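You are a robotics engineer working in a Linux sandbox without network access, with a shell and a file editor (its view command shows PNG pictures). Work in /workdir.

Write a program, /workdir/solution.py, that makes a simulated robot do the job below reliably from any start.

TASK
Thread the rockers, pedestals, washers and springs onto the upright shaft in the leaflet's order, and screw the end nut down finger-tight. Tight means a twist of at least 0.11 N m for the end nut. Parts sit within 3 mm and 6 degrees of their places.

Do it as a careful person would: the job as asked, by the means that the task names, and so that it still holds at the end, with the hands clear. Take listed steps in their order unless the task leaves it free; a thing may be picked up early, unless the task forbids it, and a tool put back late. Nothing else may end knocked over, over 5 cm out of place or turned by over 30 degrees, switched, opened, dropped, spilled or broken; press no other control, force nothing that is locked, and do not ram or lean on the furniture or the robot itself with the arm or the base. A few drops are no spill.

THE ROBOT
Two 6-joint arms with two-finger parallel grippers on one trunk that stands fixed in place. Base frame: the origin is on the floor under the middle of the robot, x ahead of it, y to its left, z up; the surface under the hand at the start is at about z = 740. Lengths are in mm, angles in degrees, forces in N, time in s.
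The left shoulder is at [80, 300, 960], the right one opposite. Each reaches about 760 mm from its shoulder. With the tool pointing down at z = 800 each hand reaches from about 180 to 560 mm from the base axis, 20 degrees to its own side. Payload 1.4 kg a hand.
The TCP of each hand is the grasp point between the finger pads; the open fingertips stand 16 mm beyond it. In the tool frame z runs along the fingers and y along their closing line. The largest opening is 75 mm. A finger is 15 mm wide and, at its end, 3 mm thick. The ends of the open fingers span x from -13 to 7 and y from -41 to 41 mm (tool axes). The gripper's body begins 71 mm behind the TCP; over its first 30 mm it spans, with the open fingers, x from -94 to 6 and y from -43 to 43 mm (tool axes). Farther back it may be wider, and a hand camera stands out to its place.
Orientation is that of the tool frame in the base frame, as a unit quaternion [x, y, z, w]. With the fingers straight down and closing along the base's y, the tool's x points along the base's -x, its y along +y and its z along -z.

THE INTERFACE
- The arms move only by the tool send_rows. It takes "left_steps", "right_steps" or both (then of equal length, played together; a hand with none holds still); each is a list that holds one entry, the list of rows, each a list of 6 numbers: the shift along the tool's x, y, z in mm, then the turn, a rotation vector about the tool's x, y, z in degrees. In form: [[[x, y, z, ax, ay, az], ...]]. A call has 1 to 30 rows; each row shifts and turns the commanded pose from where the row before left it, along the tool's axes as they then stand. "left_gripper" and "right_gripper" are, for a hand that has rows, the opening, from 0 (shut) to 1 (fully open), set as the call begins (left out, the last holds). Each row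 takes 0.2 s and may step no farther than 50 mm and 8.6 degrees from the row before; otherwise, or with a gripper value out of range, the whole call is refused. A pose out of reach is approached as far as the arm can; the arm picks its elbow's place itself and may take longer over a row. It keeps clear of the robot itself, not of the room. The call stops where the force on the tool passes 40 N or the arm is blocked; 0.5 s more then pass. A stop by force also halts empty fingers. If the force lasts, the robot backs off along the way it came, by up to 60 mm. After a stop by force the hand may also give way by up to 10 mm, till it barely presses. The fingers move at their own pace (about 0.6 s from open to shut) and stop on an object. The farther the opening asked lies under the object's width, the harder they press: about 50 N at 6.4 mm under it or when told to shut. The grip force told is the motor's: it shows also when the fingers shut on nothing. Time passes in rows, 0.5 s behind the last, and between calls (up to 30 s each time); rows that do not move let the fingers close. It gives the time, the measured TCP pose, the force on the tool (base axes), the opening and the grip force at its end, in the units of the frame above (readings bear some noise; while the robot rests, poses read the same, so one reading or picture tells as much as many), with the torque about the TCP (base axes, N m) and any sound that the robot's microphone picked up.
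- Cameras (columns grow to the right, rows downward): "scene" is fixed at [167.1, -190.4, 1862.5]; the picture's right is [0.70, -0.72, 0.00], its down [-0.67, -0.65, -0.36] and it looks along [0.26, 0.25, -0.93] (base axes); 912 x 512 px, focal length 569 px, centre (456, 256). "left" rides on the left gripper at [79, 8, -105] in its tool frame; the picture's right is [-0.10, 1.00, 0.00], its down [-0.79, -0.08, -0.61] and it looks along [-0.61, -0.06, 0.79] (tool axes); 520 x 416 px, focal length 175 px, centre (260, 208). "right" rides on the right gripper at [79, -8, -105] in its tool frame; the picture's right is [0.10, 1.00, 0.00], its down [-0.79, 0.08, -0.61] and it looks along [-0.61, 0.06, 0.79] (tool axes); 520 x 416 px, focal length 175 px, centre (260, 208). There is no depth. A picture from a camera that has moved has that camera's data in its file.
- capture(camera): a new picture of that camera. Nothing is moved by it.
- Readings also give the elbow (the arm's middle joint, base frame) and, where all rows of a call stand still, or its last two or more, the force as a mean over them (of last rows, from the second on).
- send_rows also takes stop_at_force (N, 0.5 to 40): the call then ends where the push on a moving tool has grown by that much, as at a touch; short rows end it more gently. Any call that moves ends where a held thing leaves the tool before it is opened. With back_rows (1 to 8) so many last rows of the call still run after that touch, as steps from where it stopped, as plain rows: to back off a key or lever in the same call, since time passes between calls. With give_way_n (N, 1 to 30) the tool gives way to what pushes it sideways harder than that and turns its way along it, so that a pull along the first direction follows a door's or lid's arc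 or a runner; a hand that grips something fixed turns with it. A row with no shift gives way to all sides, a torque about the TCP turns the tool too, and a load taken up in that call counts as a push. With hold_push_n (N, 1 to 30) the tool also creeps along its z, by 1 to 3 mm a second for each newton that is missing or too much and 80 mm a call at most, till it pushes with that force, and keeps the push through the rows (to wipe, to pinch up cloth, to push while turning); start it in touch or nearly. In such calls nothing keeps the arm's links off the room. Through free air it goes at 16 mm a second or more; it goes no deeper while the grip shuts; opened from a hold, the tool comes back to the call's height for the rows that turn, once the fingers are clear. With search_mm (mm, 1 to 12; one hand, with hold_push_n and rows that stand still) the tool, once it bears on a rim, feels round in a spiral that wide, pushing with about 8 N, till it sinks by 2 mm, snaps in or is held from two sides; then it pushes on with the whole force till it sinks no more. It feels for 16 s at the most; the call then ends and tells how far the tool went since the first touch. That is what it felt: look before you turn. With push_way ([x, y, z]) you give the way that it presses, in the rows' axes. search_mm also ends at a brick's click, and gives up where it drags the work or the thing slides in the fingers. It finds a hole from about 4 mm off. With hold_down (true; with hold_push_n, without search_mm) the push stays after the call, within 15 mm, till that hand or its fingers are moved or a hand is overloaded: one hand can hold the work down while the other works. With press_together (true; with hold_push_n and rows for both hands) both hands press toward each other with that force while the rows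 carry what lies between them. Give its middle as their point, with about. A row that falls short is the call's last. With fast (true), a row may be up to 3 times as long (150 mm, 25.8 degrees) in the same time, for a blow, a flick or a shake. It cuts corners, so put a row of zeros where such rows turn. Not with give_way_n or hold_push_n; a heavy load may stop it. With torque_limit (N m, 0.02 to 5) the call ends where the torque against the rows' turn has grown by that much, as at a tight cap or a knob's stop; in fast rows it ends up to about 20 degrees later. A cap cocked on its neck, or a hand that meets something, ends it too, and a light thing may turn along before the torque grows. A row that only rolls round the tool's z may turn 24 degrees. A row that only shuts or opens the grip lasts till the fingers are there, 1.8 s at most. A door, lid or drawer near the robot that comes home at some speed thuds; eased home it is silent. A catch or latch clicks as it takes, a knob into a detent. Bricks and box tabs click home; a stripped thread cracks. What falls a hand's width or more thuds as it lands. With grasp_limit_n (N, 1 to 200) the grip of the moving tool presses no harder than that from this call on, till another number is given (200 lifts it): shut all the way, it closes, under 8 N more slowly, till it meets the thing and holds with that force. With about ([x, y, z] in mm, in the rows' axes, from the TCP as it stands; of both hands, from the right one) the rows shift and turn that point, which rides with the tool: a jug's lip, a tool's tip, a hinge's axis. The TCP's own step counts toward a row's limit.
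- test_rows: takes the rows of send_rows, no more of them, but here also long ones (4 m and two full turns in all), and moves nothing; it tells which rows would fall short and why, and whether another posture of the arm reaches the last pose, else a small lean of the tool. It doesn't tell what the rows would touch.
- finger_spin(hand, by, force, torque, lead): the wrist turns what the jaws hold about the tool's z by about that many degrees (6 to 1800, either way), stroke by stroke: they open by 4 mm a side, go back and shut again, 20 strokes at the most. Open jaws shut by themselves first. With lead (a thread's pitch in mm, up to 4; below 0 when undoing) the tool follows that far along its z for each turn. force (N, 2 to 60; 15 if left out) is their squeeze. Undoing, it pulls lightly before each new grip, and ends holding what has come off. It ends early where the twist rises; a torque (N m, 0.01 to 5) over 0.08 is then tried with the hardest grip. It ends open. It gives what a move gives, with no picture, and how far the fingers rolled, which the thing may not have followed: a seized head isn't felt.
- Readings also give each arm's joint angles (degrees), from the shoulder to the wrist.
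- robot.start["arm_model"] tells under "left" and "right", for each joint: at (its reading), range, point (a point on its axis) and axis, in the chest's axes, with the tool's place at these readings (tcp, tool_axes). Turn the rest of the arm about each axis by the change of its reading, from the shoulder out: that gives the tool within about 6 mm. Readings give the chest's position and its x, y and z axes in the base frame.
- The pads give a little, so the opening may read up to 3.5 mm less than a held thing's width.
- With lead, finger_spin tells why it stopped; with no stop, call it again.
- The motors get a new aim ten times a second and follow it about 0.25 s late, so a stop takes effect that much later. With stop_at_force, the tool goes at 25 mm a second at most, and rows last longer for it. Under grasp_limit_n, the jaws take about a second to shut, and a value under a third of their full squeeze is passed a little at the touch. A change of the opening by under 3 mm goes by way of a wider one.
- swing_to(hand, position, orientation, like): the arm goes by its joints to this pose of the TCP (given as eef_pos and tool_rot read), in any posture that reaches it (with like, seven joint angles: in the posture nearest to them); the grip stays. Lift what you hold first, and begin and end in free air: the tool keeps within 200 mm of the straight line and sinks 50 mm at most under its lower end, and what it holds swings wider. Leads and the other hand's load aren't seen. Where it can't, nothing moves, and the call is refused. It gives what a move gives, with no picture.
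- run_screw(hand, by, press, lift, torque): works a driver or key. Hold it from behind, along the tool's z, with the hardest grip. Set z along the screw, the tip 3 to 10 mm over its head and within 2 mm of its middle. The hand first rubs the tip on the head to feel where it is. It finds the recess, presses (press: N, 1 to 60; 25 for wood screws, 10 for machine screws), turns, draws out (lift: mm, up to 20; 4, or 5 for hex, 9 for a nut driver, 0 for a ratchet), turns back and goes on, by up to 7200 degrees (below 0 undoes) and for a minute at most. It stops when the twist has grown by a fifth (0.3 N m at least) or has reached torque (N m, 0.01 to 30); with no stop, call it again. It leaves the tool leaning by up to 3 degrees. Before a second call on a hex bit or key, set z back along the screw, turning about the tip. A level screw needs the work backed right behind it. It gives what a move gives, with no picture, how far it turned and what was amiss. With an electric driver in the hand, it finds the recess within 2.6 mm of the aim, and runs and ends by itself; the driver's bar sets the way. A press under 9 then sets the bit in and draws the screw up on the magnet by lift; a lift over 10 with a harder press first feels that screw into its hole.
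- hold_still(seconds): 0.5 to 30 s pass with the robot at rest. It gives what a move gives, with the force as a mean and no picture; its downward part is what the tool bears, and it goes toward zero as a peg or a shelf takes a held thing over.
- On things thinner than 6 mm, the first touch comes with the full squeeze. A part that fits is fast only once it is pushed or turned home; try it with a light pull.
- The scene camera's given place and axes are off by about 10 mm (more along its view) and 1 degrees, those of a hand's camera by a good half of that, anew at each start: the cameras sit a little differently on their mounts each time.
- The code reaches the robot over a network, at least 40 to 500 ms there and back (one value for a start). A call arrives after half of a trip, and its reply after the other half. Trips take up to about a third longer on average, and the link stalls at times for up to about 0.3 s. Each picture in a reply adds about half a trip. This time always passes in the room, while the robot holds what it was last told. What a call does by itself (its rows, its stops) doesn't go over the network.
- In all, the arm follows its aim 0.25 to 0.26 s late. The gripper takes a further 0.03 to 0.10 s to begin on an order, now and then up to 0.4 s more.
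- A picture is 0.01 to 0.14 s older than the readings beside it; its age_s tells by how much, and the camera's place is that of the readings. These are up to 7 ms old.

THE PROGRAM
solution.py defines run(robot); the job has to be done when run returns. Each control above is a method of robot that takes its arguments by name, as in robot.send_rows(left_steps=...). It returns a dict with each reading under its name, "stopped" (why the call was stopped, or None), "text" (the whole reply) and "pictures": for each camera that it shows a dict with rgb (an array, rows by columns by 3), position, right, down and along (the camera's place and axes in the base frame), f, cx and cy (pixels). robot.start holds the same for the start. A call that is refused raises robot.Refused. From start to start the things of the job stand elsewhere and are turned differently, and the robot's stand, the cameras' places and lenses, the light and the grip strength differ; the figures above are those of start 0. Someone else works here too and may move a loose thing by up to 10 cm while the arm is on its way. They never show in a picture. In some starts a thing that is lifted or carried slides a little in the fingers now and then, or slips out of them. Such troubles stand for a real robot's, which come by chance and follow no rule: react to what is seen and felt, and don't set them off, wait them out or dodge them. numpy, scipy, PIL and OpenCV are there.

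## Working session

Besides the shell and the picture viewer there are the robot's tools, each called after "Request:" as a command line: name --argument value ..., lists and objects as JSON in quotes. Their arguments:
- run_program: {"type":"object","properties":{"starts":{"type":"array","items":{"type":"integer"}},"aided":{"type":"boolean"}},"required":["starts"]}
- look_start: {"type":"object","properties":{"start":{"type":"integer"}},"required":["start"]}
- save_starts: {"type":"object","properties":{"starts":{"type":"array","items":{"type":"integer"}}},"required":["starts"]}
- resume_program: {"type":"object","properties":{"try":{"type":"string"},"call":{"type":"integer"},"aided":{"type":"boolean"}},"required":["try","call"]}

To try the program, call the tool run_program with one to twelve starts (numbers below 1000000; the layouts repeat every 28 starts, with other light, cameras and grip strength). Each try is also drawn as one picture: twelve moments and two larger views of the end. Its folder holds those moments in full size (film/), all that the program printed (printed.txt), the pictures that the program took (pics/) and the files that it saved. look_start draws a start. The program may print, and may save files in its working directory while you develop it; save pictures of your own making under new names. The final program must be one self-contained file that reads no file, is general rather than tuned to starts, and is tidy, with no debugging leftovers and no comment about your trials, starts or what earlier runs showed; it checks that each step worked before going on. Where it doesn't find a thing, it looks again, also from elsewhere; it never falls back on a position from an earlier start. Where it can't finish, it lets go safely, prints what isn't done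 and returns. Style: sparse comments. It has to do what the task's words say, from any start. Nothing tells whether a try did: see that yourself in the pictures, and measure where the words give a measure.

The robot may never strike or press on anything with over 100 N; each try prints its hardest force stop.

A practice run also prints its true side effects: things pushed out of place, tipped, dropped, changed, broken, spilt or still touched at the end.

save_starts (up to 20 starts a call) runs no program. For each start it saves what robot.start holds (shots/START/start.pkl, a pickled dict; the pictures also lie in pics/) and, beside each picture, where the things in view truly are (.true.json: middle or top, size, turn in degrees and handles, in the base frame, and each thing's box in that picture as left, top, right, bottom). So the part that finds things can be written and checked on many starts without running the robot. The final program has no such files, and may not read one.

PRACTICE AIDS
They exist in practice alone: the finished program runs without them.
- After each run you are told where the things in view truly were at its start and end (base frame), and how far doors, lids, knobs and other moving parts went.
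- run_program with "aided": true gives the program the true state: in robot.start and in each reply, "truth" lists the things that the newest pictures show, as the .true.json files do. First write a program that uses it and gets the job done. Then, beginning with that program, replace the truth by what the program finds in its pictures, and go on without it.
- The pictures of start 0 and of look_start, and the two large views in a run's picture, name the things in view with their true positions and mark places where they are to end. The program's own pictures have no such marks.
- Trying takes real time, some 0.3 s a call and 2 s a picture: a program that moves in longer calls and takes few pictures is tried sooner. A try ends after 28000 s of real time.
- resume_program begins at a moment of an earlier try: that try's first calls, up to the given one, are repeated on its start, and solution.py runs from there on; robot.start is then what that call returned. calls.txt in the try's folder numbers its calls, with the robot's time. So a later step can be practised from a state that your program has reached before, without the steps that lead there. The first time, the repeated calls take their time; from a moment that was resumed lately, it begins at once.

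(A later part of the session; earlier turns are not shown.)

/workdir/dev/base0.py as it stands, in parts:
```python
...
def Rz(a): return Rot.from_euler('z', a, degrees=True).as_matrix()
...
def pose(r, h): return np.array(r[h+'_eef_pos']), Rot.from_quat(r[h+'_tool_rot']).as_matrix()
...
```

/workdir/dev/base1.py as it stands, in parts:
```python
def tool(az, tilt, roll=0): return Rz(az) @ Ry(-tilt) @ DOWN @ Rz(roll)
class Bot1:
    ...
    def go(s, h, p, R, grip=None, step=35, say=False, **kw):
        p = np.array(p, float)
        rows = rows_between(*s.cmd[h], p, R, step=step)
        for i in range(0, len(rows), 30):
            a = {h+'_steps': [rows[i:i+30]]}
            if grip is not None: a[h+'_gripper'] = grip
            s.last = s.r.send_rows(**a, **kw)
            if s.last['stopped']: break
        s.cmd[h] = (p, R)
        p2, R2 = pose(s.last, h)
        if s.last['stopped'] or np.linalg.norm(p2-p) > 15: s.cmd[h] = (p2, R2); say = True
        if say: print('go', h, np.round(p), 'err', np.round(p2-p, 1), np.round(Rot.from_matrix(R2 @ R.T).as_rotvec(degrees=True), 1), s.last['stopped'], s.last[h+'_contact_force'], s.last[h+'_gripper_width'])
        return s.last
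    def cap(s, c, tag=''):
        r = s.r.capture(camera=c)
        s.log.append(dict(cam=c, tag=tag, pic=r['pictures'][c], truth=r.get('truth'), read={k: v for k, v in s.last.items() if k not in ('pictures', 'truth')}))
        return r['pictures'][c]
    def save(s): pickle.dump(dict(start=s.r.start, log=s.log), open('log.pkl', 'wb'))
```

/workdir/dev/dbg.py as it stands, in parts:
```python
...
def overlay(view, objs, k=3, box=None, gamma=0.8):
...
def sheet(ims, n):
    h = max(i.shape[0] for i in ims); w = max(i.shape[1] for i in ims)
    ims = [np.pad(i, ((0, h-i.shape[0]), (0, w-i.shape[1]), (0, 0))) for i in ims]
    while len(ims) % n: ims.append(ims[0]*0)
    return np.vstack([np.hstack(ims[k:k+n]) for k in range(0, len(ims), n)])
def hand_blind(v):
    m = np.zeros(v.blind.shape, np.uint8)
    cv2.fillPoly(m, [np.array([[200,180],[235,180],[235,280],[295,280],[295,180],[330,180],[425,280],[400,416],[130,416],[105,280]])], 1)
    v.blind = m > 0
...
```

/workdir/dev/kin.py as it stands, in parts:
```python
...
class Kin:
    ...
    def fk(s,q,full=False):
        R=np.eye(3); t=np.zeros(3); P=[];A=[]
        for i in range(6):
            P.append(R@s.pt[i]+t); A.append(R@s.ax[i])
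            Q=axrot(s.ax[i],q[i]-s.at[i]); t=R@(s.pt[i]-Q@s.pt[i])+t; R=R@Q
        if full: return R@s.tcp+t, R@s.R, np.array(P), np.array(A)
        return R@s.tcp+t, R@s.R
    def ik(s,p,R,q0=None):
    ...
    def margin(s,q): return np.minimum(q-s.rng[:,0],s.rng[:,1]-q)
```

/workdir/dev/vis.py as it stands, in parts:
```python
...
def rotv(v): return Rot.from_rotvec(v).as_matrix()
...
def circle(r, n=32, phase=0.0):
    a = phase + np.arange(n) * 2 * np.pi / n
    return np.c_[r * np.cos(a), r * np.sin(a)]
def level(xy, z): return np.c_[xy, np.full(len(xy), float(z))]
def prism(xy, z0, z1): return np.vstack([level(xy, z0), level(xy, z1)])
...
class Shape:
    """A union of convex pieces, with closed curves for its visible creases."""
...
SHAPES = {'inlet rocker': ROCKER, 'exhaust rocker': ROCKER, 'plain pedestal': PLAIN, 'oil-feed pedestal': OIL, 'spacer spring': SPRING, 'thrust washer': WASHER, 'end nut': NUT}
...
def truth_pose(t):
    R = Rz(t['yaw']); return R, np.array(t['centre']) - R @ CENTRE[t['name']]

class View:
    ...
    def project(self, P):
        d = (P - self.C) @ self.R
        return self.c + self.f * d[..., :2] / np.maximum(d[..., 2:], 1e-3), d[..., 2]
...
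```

View /tmp/a.png

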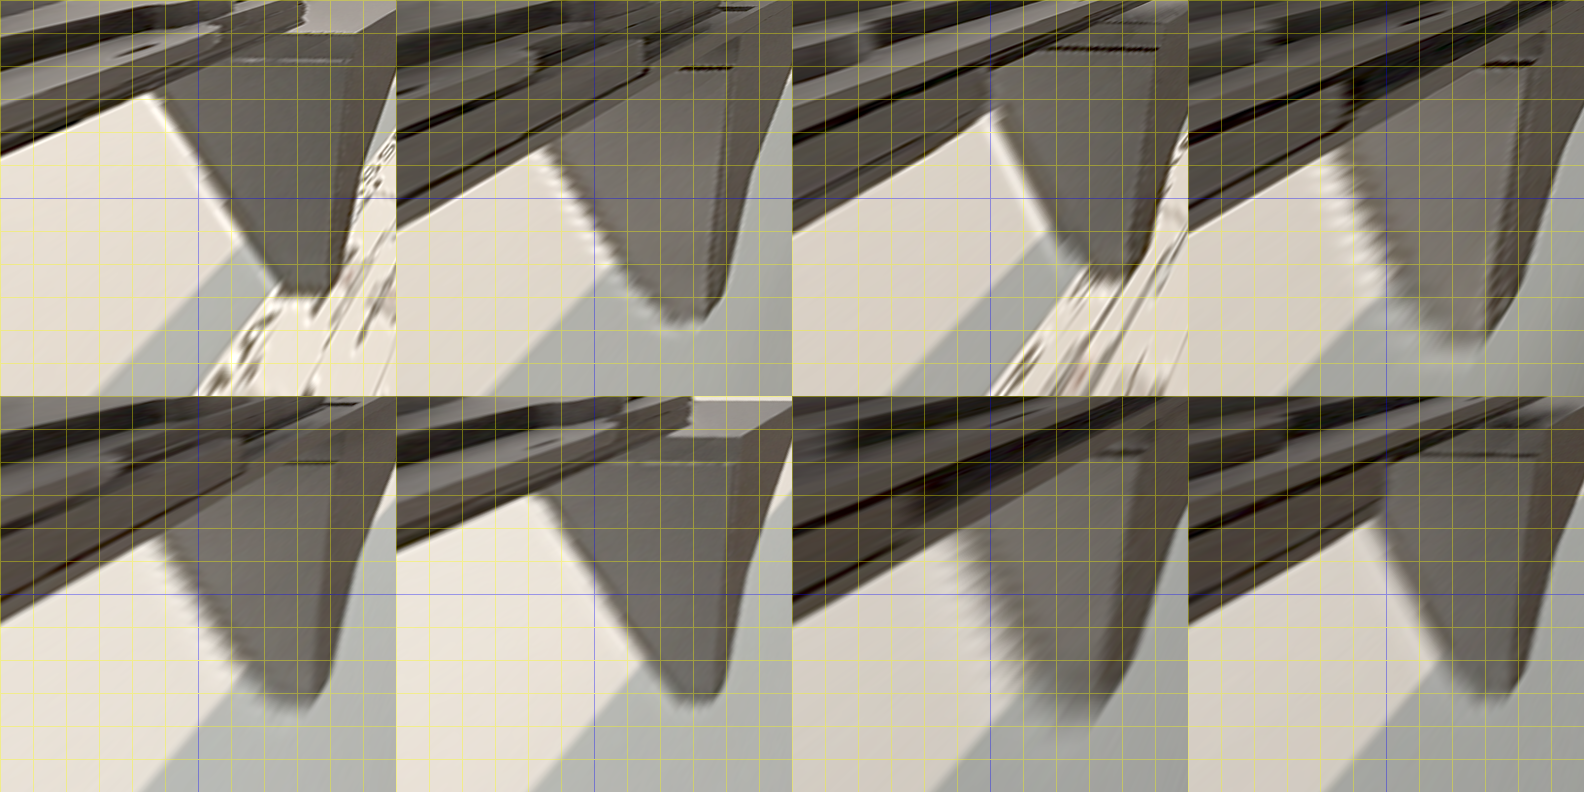

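```bash
cd /workdir && cat > dev/base2.py <<'E'
np.set_printoptions(precision=1,suppress=True,linewidth=200)
CAL=dict(left=([-0.31,-0.09,-0.39,0.41,-0.97,0.04],[-0.63,1.78,-2.71]),right=([0.67,-0.28,0.4,-2.93,1.24,-0.17],[-10.81,-1.32,1.76]))
CENTRE = {'inlet rocker': [6, 2, 9], 'exhaust rocker': [6, 2, 9], 'plain pedestal': [0, -7.5, 11], 'oil-feed pedestal': [0, 2.5, 11], 'spacer spring': [0, 0, 12], 'thrust washer': [0, 0, 1], 'end nut': [0, 0, 7]}
def bore(t): return np.array(t['centre'])-Rz(t['yaw'])@(np.array(CENTRE[t['name']])*[1,1,0])
class Bot2(Bot1):
    def q(s,h): return np.array(s.last[h+'_joint angles'])[s.K[h].idx]
    def true(s,h):
        q=s.q(h); p,R=pose(s.last,h); a,A=s.K[h].fk(q); b,B=s.K[h].fk(q+CAL[h][0])
        return p+b-a+CAL[h][1], B@A.T@R
    def toread(s,h,p,R):
        q,ok=s.K[h].ik(np.array(p)-CAL[h][1],R,s.q(h))
        if not ok or s.K[h].margin(q).min()<1: print('IK?',h,p,ok,q)
        return s.K[h].fk(q-CAL[h][0])
    def to(s,h,p,R,fine=0,keep=False,**kw):
        pr,Rr=s.toread(h,p,R)
        if not keep: s.bias=np.zeros(3)
        s.go(h,pr+s.bias,Rr,**kw)
        for i in range(fine):
            e=pr-pose(s.last,h)[0]
            if np.linalg.norm(e)<0.8: break
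            s.bias=s.bias+e*0.8; s.go(h,pr+s.bias,Rr)
    def still(s,h,n=2,grip=None,**k):
        if grip is not None: k[h+'_gripper']=grip
        s.last=s.r.send_rows(**{h+'_steps':[[[0]*6]*n]},**k); return s.last
    def say(s,h,tag=''):
        p,R=s.true(h); r=s.last
        extra=[l for l in r['text'].split('\n') if not l.startswith(('left','right','chest','clock'))]
        print(tag,h,p,'lag',s.cmd[h][0]-pose(r,h)[0],'tilt %.1f'%np.degrees(np.arccos(-R[2,2])),'F',r[h+'_contact_force'],'T',r[h+'_wrist_torque'],'w',r[h+'_gripper_width'],r[h+'_gripper_force'],r['stopped'] or '',extra or '')
    def near(s,cam,name,p,tag=''):
        s.cap(cam,tag); T=[t for t in s.log[-1]['truth'] if t['name']==name]
        if not T: print('not listed',name); return None
        t=min(T,key=lambda t:np.linalg.norm(np.array(t['centre'])-p)); return t
E
cat > /tmp/run.py <<'E'
def run(robot):
    b=Bot2(robot); S=np.array([470.,5,0]); Z=np.array([0,0,1.])
    h='left'
    P=np.array([480.,400,0])
    for th in (0,30,45,52,60):
        R=tool(0,th); b.to(h,P+Z*800,R,grip=.3); b.to(h,P+Z*(764 if th<55 else 785),R,fine=2)
        for z in np.arange(4)*-5+(758 if th<55 else 775):
            b.to(h,P+Z*z,R,keep=True); b.say(h,'touch %d %d'%(th,z))
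        b.to(h,P+Z*800,R)
    def job(h,name,xy,head,th,zp,w,ahead,hi,zrel,obs,via=None):
        t=min([t for t in robot.start['truth'] if t['name']==name],key=lambda t:np.linalg.norm(np.array(t['centre'][:2])-xy))
        c=bore(t); R=tool(head,th); f=Rz(head)[:,0]
        p=np.r_[c[:2],zp]-ahead*f
        b.to(h,p+Z*110,R,grip=w); b.to(h,p+Z*25,R,fine=2); b.cap(h,'pre'); b.to(h,p,R,keep=True,fine=1); b.say(h,'at')
        b.still(h,6,grip=0); b.say(h,'shut'); b.cap(h,'shut')
        b.to(h,p+Z*60,R,keep=True); b.say(h,'up'); print(b.near(h,name,p+Z*60,'up'))
        R=tool(hi,th); f=Rz(hi)[:,0]
        b.to(h,S-130*f+Z*1060,R)
        p=S-ahead*f+Z*(1036+zp-t['foot_top_z'][0]); b.to(h,p,R,fine=2)
        for i in range(3):
            t2=b.near(h,name,p,'above'); e=S-bore(t2); e[2]=0; print(t2,e)
            if np.abs(e).max()<.9: break
            p=p+e; b.to(h,p,R,keep=True,fine=2)
        b.cap(obs,'obs'); b.say(h,'above')
        for dz in (-15,-25,-32,-45,-70,zrel):
            b.to(h,p+Z*dz,R,keep=True,step=6); b.say(h,'down %d'%dz)
            if b.last['stopped'] or b.true(h)[0][2]>p[2]+dz+9: print('stuck'); break
        print(b.near(h,name,p+Z*dz,'low')); b.cap(obs,'obs')
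        b.still(h,6,grip=w); b.say(h,'open')
        b.to(h,p+Z*dz-110*f,R); print(b.near(h,name,S+Z*780,'after'))
    b.to('right',[400,-200,1000],tool(40,50)); b.to('right',S-60*Rz(45)[:,0]+Z*1010,tool(45,52))
    job('left','inlet rocker',[357,357],-77,48,757,.7,5,-77,-90,'right')
    b.to('right',[400,-200,1000],tool(40,50))
    b.to('left',S-60*Rz(-50)[:,0]+Z*1010,tool(-50,52))
    job('right','thrust washer',[445,-146],0,48,765,.6,5,36,-90,'left')
    job('right','spacer spring',[590,-156],25,45,758,.6,5,36,-90,'left')
    b.save()
E
cat dev/base0.py dev/kin.py dev/base1.py dev/base2.py /tmp/run.py > solution.py
```

```text
(no output)
```

Request:
run_program --starts '[1]' --aided true

```text
start 1: the program ran to its end; ended at 155 s after 162 calls; force stops 0; side effects: none; picture: runs/008_start1/film.png
truly, at the start (base frame, mm): inlet rocker middle [313.0, 38.0, 749.0], turned -106.0 degrees; plain pedestal middle [625.0, -300.0, 751.0], turned 93.0 degrees; exhaust rocker middle [545.0, 50.0, 749.0], turned 92.0 degrees; thrust washer middle [445.0, -354.0, 757.0], turned -90.0 degrees; spacer spring middle [590.0, -156.0, 752.0], turned -126.0 degrees; thrust washer middle [445.0, -302.0, 757.0], turned -90.0 degrees; inlet rocker middle [357.0, 357.0, 749.0], turned -77.0 degrees; oil-feed pedestal middle [309.0, -309.0, 751.0], turned 119.0 degrees; exhaust rocker middle [425.0, 147.0, 749.0], turned 155.0 degrees; thrust washer middle [445.0, -250.0, 757.0], turned -90.0 degrees; spacer spring middle [296.0, -186.0, 752.0], turned -39.0 degrees; thrust washer middle [445.0, -198.0, 757.0], turned -90.0 degrees; inlet rocker middle [575.0, 173.0, 749.0], turned 75.0 degrees; plain pedestal middle [565.0, -80.0, 751.0],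 turned 18.0 degrees; exhaust rocker middle [443.0, 243.0, 749.0], turned -63.0 degrees; thrust washer middle [445.0, -146.0, 757.0], turned -90.0 degrees
truly, at the end (base frame, mm): inlet rocker middle [313.0, 38.0, 749.0], turned -106.0 degrees; plain pedestal middle [625.0, -300.0, 751.0], turned 93.0 degrees; exhaust rocker middle [545.0, 50.0, 749.0], turned 92.0 degrees; thrust washer middle [445.0, -354.0, 757.0], turned -90.0 degrees; spacer spring middle [471.0, 5.0, 808.0], turned -115.0 degrees; thrust washer middle [445.0, -302.0, 757.0], turned -90.0 degrees; inlet rocker middle [473.0, 1.0, 785.0], turned -79.0 degrees; oil-feed pedestal middle [309.0, -309.0, 751.0], turned 119.0 degrees; exhaust rocker middle [425.0, 147.0, 749.0], turned 155.0 degrees; thrust washer middle [445.0, -250.0, 757.0], turned -90.0 degrees; spacer spring middle [296.0, -186.0, 752.0], turned -39.0 degrees; thrust washer middle [445.0, -198.0, 757.0], turned -90.0 degrees; inlet rocker middle [575.0, 173.0, 749.0], turned 75.0 degrees; plain pedestal middle [565.0, -80.0, 751.0], turned 18.0 degrees; exhaust rocker middle [443.0, 243.0, 749.0], turned -63.0 degrees; thrust washer middle [470.0, 5.0, 795.0], turned -55.0 degrees
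5.0]}
open right [466.2   2.8 962. ] lag [-1.4 -0.2 -4.9] tilt 48.5 F [0.4, 0.3, 1.1] T [-0.06, 0.06, -0.04] w 44.7 0.0  ['heard: thud']
{'name': 'thrust washer', 'centre': [470.0, 5.0, 795.0], 'size': [32.0, 32.0, 2.0], 'yaw': -55.0, 'tilt': 0, 'foot_top_z': [794.0, 796.0]}
at right [ 586.  -158.3  757.7] lag [-2.2 -0.5 -4.9] tilt 45.4 F [-2.9, -2.4, 2.0] T [-0.02, 0.06, -0.08] w 44.7 0.1  
shut right [ 586.2 -157.8  757.9] lag [-2.4 -1.  -5. ] tilt 45.7 F [0.3, 1.0, 0.3] T [0.01, 0.06, -0.03] w 24.8 57.0  
up right [ 582.1 -157.9  806.6] lag [ 1.8 -0.8  6.1] tilt 44.7 F [-0.3, 0.3, -2.0] T [0.04, -0.1, 0.02] w 24.8 57.1  
{'name': 'spacer spring', 'centre': [586.0, -158.0, 800.0], 'size': [26.0, 26.0, 24.0], 'yaw': -126.0, 'tilt': 1, 'foot_top_z': [788.0, 812.0]}
{'name': 'spacer spring', 'centre': [471.0, 5.0, 1047.0], 'size': [26.0, 26.0, 24.0], 'yaw': -115.0, 'tilt': 1, 'foot_top_z': [1035.0, 1060.0]} [-1.  0.  0.]
{'name': 'spacer spring', 'centre': [469.0, 5.0, 1043.0], 'size': [26.0, 26.0, 24.0], 'yaw': -115.0, 'tilt': 1, 'foot_top_z': [1030.0, 1055.0]} [1. 0. 0.]
{'name': 'spacer spring', 'centre': [469.0, 5.0, 1049.0], 'size': [26.0, 26.0, 24.0], 'yaw': -115.0, 'tilt': 1, 'foot_top_z': [1036.0, 1061.0]} [1. 0. 0.]
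above right [ 467.4    2.4 1054.7] lag [ 1.   0.7 -1.9] tilt 44.8 F [-1.1, -0.2, 0.7] T [0.0, 0.06, -0.01] w 24.8 56.7  
down -15 right [ 467.1    3.7 1034. ] lag [ 1.3 -0.6  3.7] tilt 44.2 F [7.6, 7.0, 3.4] T [-0.05, 0.08, 0.05] w 24.8 56.5  
down -25 right [ 467.2    3.1 1025.9] lag [1.2 0.1 1.8] tilt 44.2 F [2.0, 1.6, 1.2] T [-0.05, 0.04, 0.06] w 24.8 56.8  
down -32 right [ 467.4    2.7 1017.4] lag [1.1 0.5 3.3] tilt 44.2 F [3.2, 2.0, 0.1] T [0.0, 0.06, 0.01] w 24.8 57.3  
down -45 right [ 467.6    2.  1004.4] lag [0.9 1.1 3.3] tilt 44.2 F [2.1, 1.4, 1.1] T [-0.06, 0.07, -0.01] w 24.8 57.1  
down -70 right [467.    2.6 983.5] lag [ 1.4  0.5 -0.7] tilt 44.5 F [2.7, 2.1, 0.6] T [-0.05, 0.09, 0.0] w 24.8 57.5  
down -90 right [467.6   2.1 967.5] lag [ 0.7  0.9 -4.7] tilt 44.9 F [-0.3, 0.4, 1.1] T [-0.03, 0.04, -0.04] w 24.8 57.1  
{'name': 'spacer spring', 'centre': [471.0, 5.0, 961.0], 'size': [26.0, 26.0, 24.0], 'yaw': -115.0, 'tilt': 1, 'foot_top_z': [949.0, 973.0]}
open right [467.6   2.1 967.5] lag [ 0.7  0.9 -4.7] tilt 44.9 F [-0.8, 0.0, 0.9] T [0.0, 0.03, -0.04] w 45.1 0.0  ['heard: thud']
{'name': 'spacer spring', 'centre': [471.0, 5.0, 808.0], 'size': [26.0, 26.0, 24.0], 'yaw': -115.0, 'tilt': 0, 'foot_top_z': [796.0, 821.0]}
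```

```bash
cd /workdir && cut -c1-200 runs/008_start1/printed.txt | head -62; cat > /tmp/s.py <<'E'
import sys; sys.path.insert(0,'/workdir/dev')
from dbg import *; import pickle
D=pickle.load(open(f'/workdir/runs/{sys.argv[1]}/log.pkl','rb'))
idx=eval(sys.argv[2]) if len(sys.argv)>2 else range(len(D['log']))
box=eval(sys.argv[3]) if len(sys.argv)>3 else (170,110,350,250); k=float(sys.argv[4]) if len(sys.argv)>4 else 2
ims=[]
for i in idx:
    e=D['log'][i]; im=overlay(View(e['pic']),[],k,box,.7)[::-1,::-1].copy()
    cv2.putText(im,f"{i} {e['cam']} {e['tag']}",(3,14),0,.5,(0,255,255),1); ims.append(im)
cv2.imwrite('/tmp/a.png',sheet(ims,max(1,1600//ims[0].shape[1])))
E
python /tmp/s.py 008_start1 "range(len(D['log']))" "(180,120,340,240)" 1.65
```

```text
touch 0 758 left [480.3 400.5 758.9] lag [-2.8  0.5 -3.6] tilt 0.1 F [-1.8, 0.1, 0.4] T [-0.04, 0.0, 0.06] w 22.5 0.1  
touch 0 753 left [481.3 400.9 755.3] lag [-3.8  0.1 -5. ] tilt 0.3 F [-1.0, -1.1, 4.1] T [0.03, 0.01, 0.0] w 22.5 0.0  
touch 0 748 left [481.5 400.6 755.3] lag [ -4.    0.4 -10. ] tilt 0.3 F [2.8, 0.2, 3.5] T [0.04, -0.05, 0.03] w 22.5 0.1  
go left [477. 399. 741.] err [ 3.9 -0.7 15.1] [-0.1 -0.4  0. ] None [4.7, 0.4, 4.1] 22.5
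touch 0 743 left [481.3 400.3 755.4] lag [0. 0. 0.] tilt 0.4 F [4.7, 0.4, 4.1] T [0.02, 0.05, 0.0] w 22.5 0.1  
go left [480. 399. 801.] err [ -5.5  -1.7 -21. ] [-0.1  1.3 -0.1] None [-1.0, -0.2, -1.8] 22.5
touch 30 758 left [479.1 400.3 758.5] lag [-2.5 -4.1 -8.1] tilt 31.1 F [0.4, 0.1, 0.4] T [0.01, 0.05, 0.0] w 22.5 0.1  
touch 30 753 left [479.5 400.1 755.5] lag [ -3.   -3.9 -10.1] tilt 31.1 F [-1.4, 0.1, 3.5] T [-0.02, 0.02, 0.0] w 22.5 0.0  
go left [476. 395. 741.] err [ 3.   3.9 14.7] [ 0.5 -1.1 -0. ] None [-3.4, -0.2, 7.2] 22.5
touch 30 748 left [479.5 400.1 755.1] lag [0. 0. 0.] tilt 31.1 F [-3.4, -0.2, 7.2] T [-0.06, 0.05, -0.08] w 22.5 0.1  
go left [476. 395. 736.] err [ 3.2  3.8 18.3] [ 0.4 -0.8  0.2] None [-13.7, -1.8, 19.3] 22.5
touch 30 743 left [479.7 400.  753.8] lag [0. 0. 0.] tilt 30.8 F [-13.7, -1.8, 19.3] T [-0.27, 0.02, -0.17] w 22.5 0.1  
go left [479. 398. 801.] err [ -9.8  -3.4 -34.1] [-0.8  2.1  0.1] None [-0.4, 0.7, -2.3] 22.5
touch 45 758 left [481.  399.3 757. ] lag [-9.4  2.2 -8.2] tilt 46.2 F [0.4, 1.1, 4.1] T [0.01, 0.08, 0.02] w 22.5 0.0  
touch 45 753 left [482.  399.7 754.2] lag [-10.4   1.9 -10.4] tilt 46.4 F [-1.3, -0.7, 2.1] T [0.02, 0.03, 0.0] w 22.5 0.1  
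go left [471. 400. 740.] err [10.9 -1.2 14.8] [ 0.3 -1.9 -0.1] None [-3.2, -0.8, 6.2] 22.5
touch 45 748 left [482.5 400.4 753.6] lag [0. 0. 0.] tilt 46.9 F [-3.2, -0.8, 6.2] T [-0.04, 0.06, -0.03] w 22.5 0.3  
go left [471. 400. 735.] err [10.2  0.3 18.5] [-0.3 -3.4 -0.6] None [-7.4, -2.6, 14.5] 22.2
touch 45 743 left [481.7 401.9 752.4] lag [0. 0. 0.] tilt 48.4 F [-7.4, -2.6, 14.5] T [0.09, 0.07, 0.17] w 22.2 0.1  
go left [479. 398. 801.] err [-16.2   0.6 -30.7] [-0.3  4.9  0.6] None [1.7, -0.3, -4.4] 22.5
touch 52 758 left [480.5 400.1 757.2] lag [-6.6  1.6 -6.2] tilt 52.5 F [0.9, -1.1, 1.3] T [-0.01, 0.05, 0.05] w 22.5 0.0  
touch 52 753 left [480.7 400.  753.3] lag [-6.7  1.7 -7.3] tilt 52.7 F [-0.9, -0.5, 1.8] T [0.02, 0.02, 0.01] w 22.5 0.0  
touch 52 748 left [482.3 400.4 753.1] lag [ -8.4   1.3 -12. ] tilt 53.2 F [-2.8, -0.6, 4.9] T [-0.02, 0.08, 0.01] w 22.5 0.0  
go left [473. 400. 737.] err [10.9 -0.9 16.2] [ 0.6 -2.3 -0.5] None [-4.0, -1.1, 6.7] 22.5
touch 52 743 left [484.7 400.8 752.3] lag [0. 0. 0.] tilt 54.3 F [-4.0, -1.1, 6.7] T [-0.09, 0.09, -0.01] w 22.5 0.0  
go left [483. 400. 794.] err [ -6.2  -2.7 -15.9] [-0.1  2.3  0.4] None [0.2, 0.2, -3.7] 22.5
touch 60 775 left [488.  403.4 794.8] lag [-2.5 -1.  -5.2] tilt 60.5 F [-1.6, -0.5, 2.1] T [0.01, 0.04, 0.03] w 22.5 0.0  
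touch 60 770 left [487.9 403.9 789.1] lag [-2.3 -1.4 -4.5] tilt 60.5 F [-0.4, -0.8, 1.7] T [0.0, 0.04, 0.07] w 22.5 0.1  
touch 60 765 left [487.8 403.1 783.4] lag [-2.2 -0.6 -3.9] tilt 60.5 F [-0.5, 0.2, 5.0] T [0.01, 0.1, -0.08] w 22.5 0.1  
touch 60 760 left [487.5 404.3 778.5] lag [-2.  -1.8 -3.9] tilt 60.5 F [-0.7, 0.0, 1.1] T [0.0, 0.05, 0.0] w 22.5 0.1  
at left [351.9 367.1 756.3] lag [-2.4 -2.8 -2.6] tilt 48.3 F [-1.6, -1.1, -0.8] T [0.0, -0.03, 0.01] w 52.5 0.1  
shut left [352.6 367.2 757.2] lag [-3.1 -2.9 -3.5] tilt 48.3 F [-0.2, 0.1, -0.1] T [0.0, 0.02, -0.08] w 29.2 56.8  
up left [350.  366.1 810.9] lag [-0.4 -1.9  2.8] tilt 48.4 F [2.6, 2.4, -3.0] T [-0.03, -0.04, 0.03] w 29.2 57.0  
{'name': 'inlet rocker', 'centre': [356.0, 356.0, 802.0], 'size': [82.0, 34.0, 18.0], 'yaw': -77.0, 'tilt': 0, 'foot_top_z': [793.0, 812.0]}
{'name': 'inlet rocker', 'centre': [475.0, 0.0, 1043.0], 'size': [82.0, 34.0, 18.0], 'yaw': -77.0, 'tilt': 2, 'foot_top_z': [1033.0, 1054.0]} [-1.7 -0.4  0. ]
{'name': 'inlet rocker', 'centre': [471.0, 0.0, 1040.0], 'size': [82.0, 34.0, 18.0], 'yaw': -77.0, 'tilt': 3, 'foot_top_z': [1029.0, 1051.0]} [ 2.3 -0.4  0. ]
{'name': 'inlet rocker', 'centre': [473.0, -2.0, 1042.0], 'size': [82.0, 34.0, 18.0], 'yaw': -77.0, 'tilt': 2, 'foot_top_z': [1032.0, 1053.0]} [0.3 1.6 0. ]
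above left [ 470.    10.1 1053.4] lag [ 4.5 -3.5  1. ] tilt 46.8 F [-1.7, 0.7, -3.4] T [0.02, -0.02, 0.1] w 29.2 57.0  
down -15 left [ 469.9    8.8 1031. ] lag [ 4.6 -2.2  8.4] tilt 46.2 F [-5.2, 2.2, -3.8] T [-0.06, 0.02, -0.03] w 29.2 56.4  
down -25 left [ 470.8   10.7 1028.9] lag [ 3.7 -4.1  0.5] tilt 46.8 F [4.9, -2.1, 4.3] T [0.08, -0.03, 0.04] w 29.2 56.8  
down -32 left [ 470.7   10.5 1028.3] lag [ 3.8 -3.8 -5.9] tilt 47.3 F [1.2, 0.2, 2.5] T [0.05, 0.08, 0.0] w 29.2 57.7  
down -45 left [ 468.7   10.8 1016.5] lag [ 5.8 -4.1 -7. ] tilt 47.6 F [-1.7, 1.1, -0.6] T [0.0, 0.11, -0.01] w 29.1 56.5  
down -70 left [469.6  10.9 985.3] lag [ 4.9 -4.3 -0.8] tilt 47.0 F [0.0, -0.3, 0.0] T [0.01, 0.06, 0.0] w 29.1 56.8  
down -90 left [469.8  11.  965.4] lag [ 4.7 -4.3 -0.9] tilt 47.0 F [1.1, -0.3, -0.5] T [0.02, 0.08, 0.0] w 29.1 56.8  
{'name': 'inlet rocker', 'centre': [473.0, 1.0, 955.0], 'size': [82.0, 34.0, 18.0], 'yaw': -77.0, 'tilt': 2, 'foot_top_z': [944.0, 965.0]}
open left [470.5  11.  963.7] lag [ 4.  -4.3  0.8] tilt 47.2 F [-0.4, 0.1, 0.1] T [0.08, 0.07, 0.08] w 51.9 0.1  ['heard: thud']
{'name': 'inlet rocker', 'centre': [473.0, 1.0, 785.0], 'size': [82.0, 34.0, 18.0], 'yaw': -79.0, 'tilt': 0, 'foot_top_z': [776.0, 794.0]}
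at right [ 439.9 -146.5  764.9] lag [ 1.1  0.4 -1.5] tilt 47.9 F [-0.5, -0.7, 1.8] T [-0.03, 0.07, 0.02] w 44.9 0.0  
shut right [ 440.2 -145.9  765. ] lag [ 0.8 -0.1 -1.6] tilt 48.1 F [-1.3, -0.9, 1.4] T [0.02, 0.05, 0.04] w 30.8 56.9  
up right [ 437.9 -146.9  821.1] lag [3.1 0.8 2.2] tilt 47.7 F [0.7, -0.4, -2.7] T [0.07, -0.12, 0.01] w 30.8 57.1  
{'name': 'thrust washer', 'centre': [443.0, -148.0, 813.0], 'size': [32.0, 32.0, 2.0], 'yaw': -90.0, 'tilt': 1, 'foot_top_z': [812.0, 815.0]}
{'name': 'thrust washer', 'centre': [469.0, 6.0, 1037.0], 'size': [32.0, 32.0, 2.0], 'yaw': -54.0, 'tilt': 1, 'foot_top_z': [1036.0, 1039.0]} [ 1. -1.  0.]
{'name': 'thrust washer', 'centre': [469.0, 3.0, 1031.0], 'size': [32.0, 32.0, 2.0], 'yaw': -54.0, 'tilt': 1, 'foot_top_z': [1029.0, 1033.0]} [1. 2. 0.]
{'name': 'thrust washer', 'centre': [472.0, 6.0, 1036.0], 'size': [32.0, 32.0, 2.0], 'yaw': -54.0, 'tilt': 1, 'foot_top_z': [1035.0, 1038.0]} [-2. -1.  0.]
above right [ 466.1    1.9 1043.6] lag [-1.2  0.7  3.4] tilt 47.8 F [-3.9, -2.1, -2.7] T [0.06, -0.08, 0.01] w 30.8 57.2  
down -15 right [ 463.8    1.  1029.6] lag [1.1 1.6 2.4] tilt 47.5 F [4.3, 2.7, 1.2] T [-0.03, 0.04, 0.01] w 30.8 57.2  
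down -25 right [ 465.3    2.1 1021.2] lag [-0.4  0.5  0.8] tilt 48.0 F [1.8, 1.4, 1.3] T [-0.01, 0.04, -0.02] w 30.8 56.6  
down -32 right [ 465.9    3.  1016.5] lag [-1.1 -0.5 -1.4] tilt 48.3 F [1.6, 0.7, 2.4] T [-0.03, 0.06, 0.02] w 30.8 56.9  
down -45 right [ 466.1    2.8 1004.6] lag [-1.3 -0.3 -2.5] tilt 48.4 F [0.4, 0.3, 0.5] T [0.0, 0.02, 0.04] w 30.8 57.0  
down -70 right [466.5   2.7 982.6] lag [-1.7 -0.1 -5.5] tilt 48.7 F [1.0, 0.3, 0.7] T [0.01, 0.02, 0.02] w 30.8 57.1  
down -90 right [466.1   3.  962.1] lag [-1.3 -0.4 -5. ] tilt 48.6 F [0.7, 0.5, 0.0] T [0.01, 0.05, 0.0] w 30.8 57.2  
{'name': 'thrust washer', 'centre': [470.0, 5.0, 953.0], 'size': [32.0, 32.0, 2.0], 'yaw': -54.0, 'tilt': 1, 'foot_top_z': [952.0, 955.0]}
```

View /tmp/a.png

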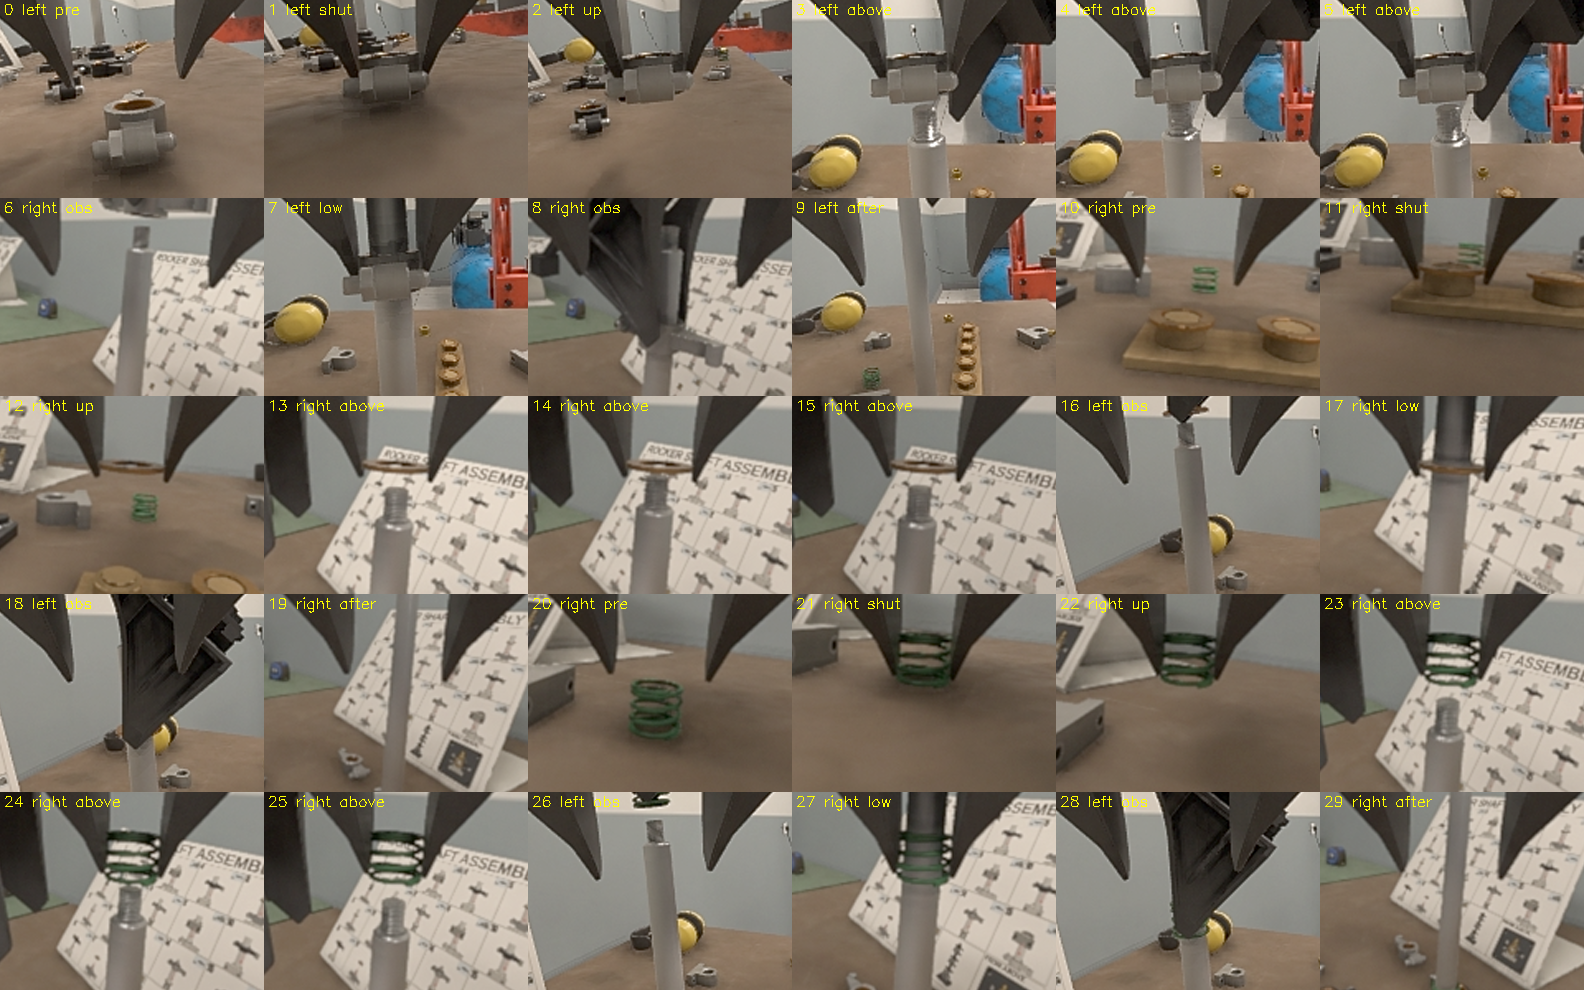

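```bash
cd /workdir
cat > /tmp/r.py <<'E'
import sys; sys.path.insert(0,'/workdir/dev')
exec(open('/workdir/dev/base0.py').read()); exec(open('/workdir/dev/kin.py').read()); exec(open('/workdir/dev/base1.py').read())
import glob
np.set_printoptions(precision=1,suppress=True,linewidth=200)
for r in ['008_start1','007_start1','006_start1']:
    D=pickle.load(open(f'/workdir/runs/{r}/log.pkl','rb'))
    print({(t['name'],tuple(t['centre']),t['yaw'],tuple(t['size'])) for e in D['log'] for t in e['truth'] if t['name'] not in ('inlet rocker','exhaust rocker','thrust washer','plain pedestal','spacer spring','oil-feed pedestal')})
for s in range(28):
    T=[]
    for f in glob.glob(f'/workdir/shots/{s}/pics/*.true.json'):
        j=json.load(open(f)); T+= j if isinstance(j,list) else j['things']
    W=np.array(sorted({tuple(t['centre']) for t in T if t['name']=='thrust washer'}))
    nut={tuple(t['centre']) for t in T if t['name']=='end nut'}; lf={(tuple(t['centre']),t['yaw']) for t in T if t['name']=='leaflet'}
    st=pickle.load(open(f'/workdir/shots/{s}/start.pkl','rb'))
    print(s,len(W),W[:,0].mean()+25,W[:,1].max()+151,W[:,1].min()+359,nut,lf,st['chest position'],{t['yaw'] for t in T if t['name']=='thrust washer'})
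E
python /tmp/r.py
```

```text
set()
set()
set()
0 5 470.0 55.0 55.0 set() set() [-0.1, -0.0, 959.9] {-90.0}
1 5 470.0 5.0 5.0 set() set() [0.0, -0.1, 959.9] {-90.0}
2 5 470.0 105.0 105.0 set() set() [0.0, 0.0, 960.0] {-90.0}
3 5 570.2 5.0 5.0 set() set() [-0.1, -0.1, 960.0] {-96.0, -90.0}
4 5 520.2 5.0 5.0 set() set() [-0.1, 0.1, 960.1] {-91.0, -90.0}
5 5 570.0 -45.0 -45.0 set() set() [-0.0, 0.0, 960.2] {-90.0}
6 5 520.0 105.0 105.0 set() set() [0.2, 0.0, 960.0] {-90.0}
7 5 470.0 55.0 55.0 set() set() [0.2, -0.1, 959.9] {-90.0}
8 5 470.2 -45.0 -45.0 set() set() [0.0, 0.1, 959.9] {-84.0, -90.0}
9 5 520.0 5.0 5.0 set() set() [-0.1, 0.1, 960.1] {-90.0}
10 5 470.0 5.0 5.0 set() set() [0.1, -0.1, 960.0] {-90.0}
11 5 470.0 5.0 5.0 set() set() [0.1, 0.1, 960.0] {-90.0}
12 5 470.0 -45.0 -45.0 set() set() [0.0, -0.0, 959.9] {-90.0}
13 5 520.0 105.0 105.0 set() set() [0.1, -0.1, 960.0] {-90.0}
14 5 470.0 55.0 55.0 set() set() [0.1, -0.0, 960.1] {-90.0}
15 5 470.0 55.0 55.0 set() set() [-0.2, -0.1, 959.9] {-90.0}
16 5 520.0 55.0 55.0 set() set() [-0.0, -0.1, 960.0] {-90.0}
17 5 519.8 105.0 105.0 set() set() [0.0, 0.0, 960.1] {-100.0, -90.0}
18 5 470.0 155.0 155.0 set() set() [-0.0, -0.1, 960.1] {-90.0}
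19 5 520.2 5.0 5.0 set() set() [-0.1, -0.0, 959.9] {-93.0, -90.0}
20 5 520.0 5.0 5.0 set() set() [-0.1, 0.0, 959.9] {-90.0}
21 5 470.0 -45.0 -45.0 set() set() [-0.1, -0.0, 959.9] {-90.0}
22 5 470.0 55.0 55.0 set() set() [-0.3, -0.1, 959.9] {-90.0}
23 5 470.0 5.0 5.0 set() set() [-0.0, 0.1, 960.0] {-90.0}
24 5 520.0 -95.0 -95.0 set() set() [-0.0, 0.0, 959.9] {-90.0}
25 5 520.0 105.0 105.0 set() set() [0.1, -0.1, 959.9] {-79.0, -90.0}
26 5 470.0 55.0 55.0 set() set() [0.1, -0.1, 960.0] {-90.0}
27 5 570.0 5.0 5.0 set() set() [0.0, -0.0, 959.9] {-90.0}
```

```bash
cd /workdir && cat > dev/cal1.py <<'E'
from dbg import *; from kin import *; import pickle
np.set_printoptions(precision=1,suppress=True,linewidth=200)
CAL=dict(left=([-0.31,-0.09,-0.39,0.41,-0.97,0.04],[-0.63,1.78,-2.71],[2.25,-4.32,-3.81,-0.36,0.14,0.17]),right=([0.67,-0.28,0.4,-2.93,1.24,-0.17],[-10.81,-1.32,1.76],[0.23,1.06,-1.43,0.3,0.13,-0.01]))
def calview(D,i):
    e=D['log'][i]; h=e['cam']; K=Kin(D['start'],h); off,base,m=map(np.array,CAL[h])
    q=np.array(e['read'][h+'_joint angles'])[K.idx]; a,A=K.fk(q); b,B=K.fk(q+off); v=View(e['pic']); hand_blind(v)
    v.C=b+base+B@(A.T@(v.C-a)+m[:3]); v.R=B@rotv(np.radians(m[3:]))@A.T@v.R
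    return v
E
cat > /tmp/n.py <<'E'
import sys; sys.path.insert(0,'/workdir/dev')
from cal1 import *
D=pickle.load(open('/workdir/runs/007_start1/log.pkl','rb'))
v=calview(D,18); d=v.R@np.r_[(np.array([127.5,105.5])-v.c)/v.f,1]; print(v.C+d*(746-v.C[2])/d[2])
objs=[(SHAPES[t['name']],)+truth_pose(t) for t in D['start']['truth']]
fx=Shape([np.vstack([prism(circle(9.5),36,270),level(circle(7.5),272)]),prism(circle(5.8),272,288)])
ims=[]
for i in (17,18,19,20,22,33,34,35,36,38):
    v=calview(D,i); uv=v.project(np.array([470,5,1015.]))[0].astype(int)
    ims.append(overlay(v,[(fx,np.eye(3),np.array([470,5,740.]))],6,(uv[0]-25,uv[1]-30,uv[0]+25,uv[1]+30))[::-1,::-1])
cv2.imwrite('/tmp/a.png',sheet(ims,5))
E
python /tmp/n.py
```

```text
[ 495.9 -443.5  746. ]
```

View /tmp/a.png

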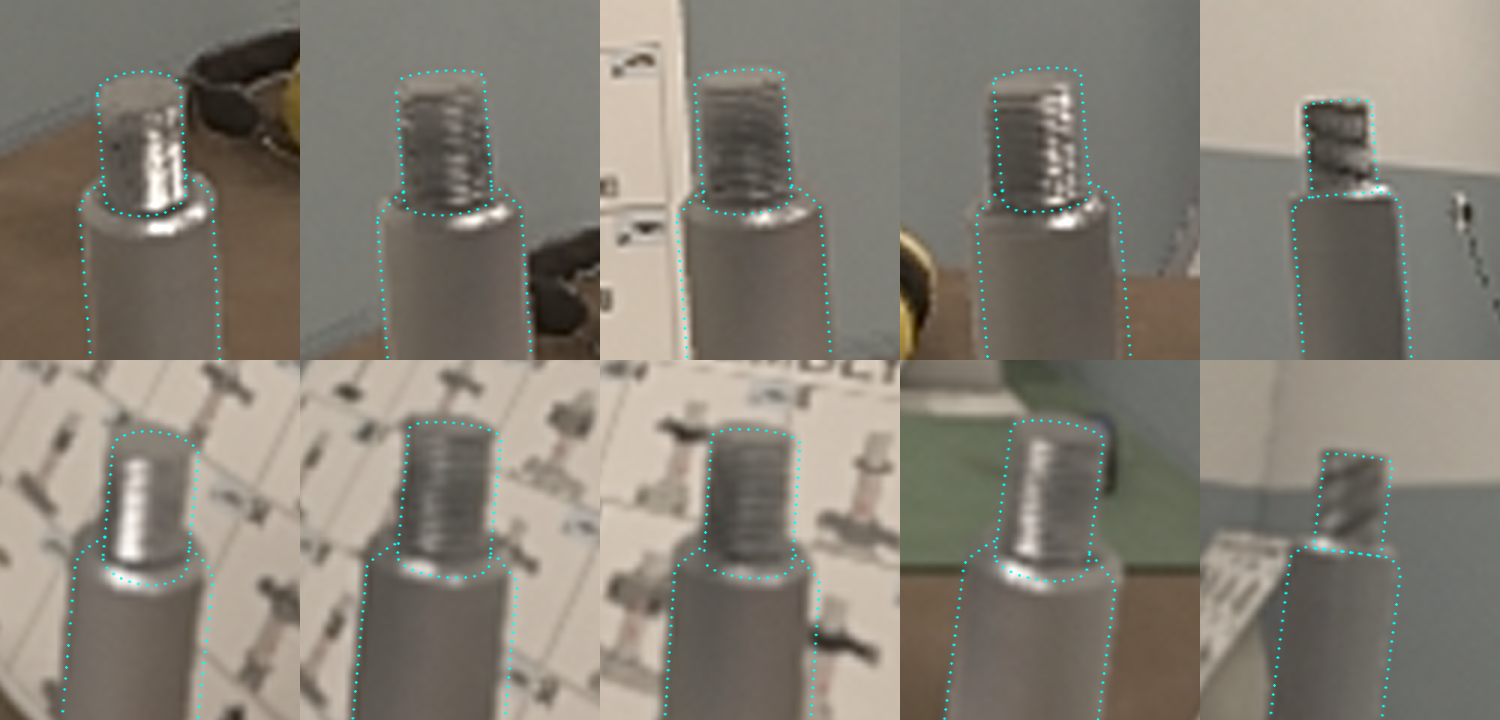

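```bash
cd /workdir && python - <<'E'
s=open('dev/base1.py').read()
s=s.replace("if s.last['stopped'] or np.linalg.norm(p2-p) > 15: s.cmd[h] = (p2, R2); say = True","if s.last['stopped'] or 'commanded' in s.last['text']:\n            s.cmd[h] = (p2, R2); print('RESET', [l for l in s.last['text'].split('\\n') if not l.startswith(('left','right','chest','clock'))], s.last['stopped'])")
open('dev/base1.py','w').write(s)
E
cat > /tmp/run.py <<'E'
def run(robot):
    b=Bot2(robot); S=np.array([470.,5,0]); Z=np.array([0,0,1.])
    h='left'
    P=np.array([480.,400,0])
    R=tool(0,64); b.to(h,P+Z*820,R,grip=1)
    for z in (790,780,774,768,762,756):
        b.to(h,P+Z*z,R); b.say(h,'cam %d'%z)
    b.to(h,P+Z*900,R)
    f=Rz(-25)[:,0]
    for th in (44,50):
        R=tool(-25,th); b.to(h,S-90*f+Z*860,R)
        for back in (40,25,15,5,-5,-15):
            b.to(h,S-back*f+Z*860,R,step=5); p,_=b.true(h); print('body',th,back,'%.1f'%((S-p)@f),b.last[h+'_contact_force'],b.last[h+'_wrist_torque'])
        b.to(h,S-90*f+Z*860,R)
    b.to(h,S-100*Rz(-55)[:,0]+Z*1020,tool(-55,52));b.to(h,S-75*Rz(-55)[:,0]+Z*1020,tool(-55,52))
    h='right'; N=np.array([496.,-443,0])
    for back,z,th in ((60,830,0),(30,790,20),(10,790,45)):
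        b.to(h,N-[back,0,0]+Z*z,tool(0,th),grip=.55); b.still(h); print(b.near(h,'end nut',N,'nut'))
    b.save()
E
cat dev/base0.py dev/kin.py dev/base1.py dev/base2.py /tmp/run.py > solution.py
```

```text
(no output)
```

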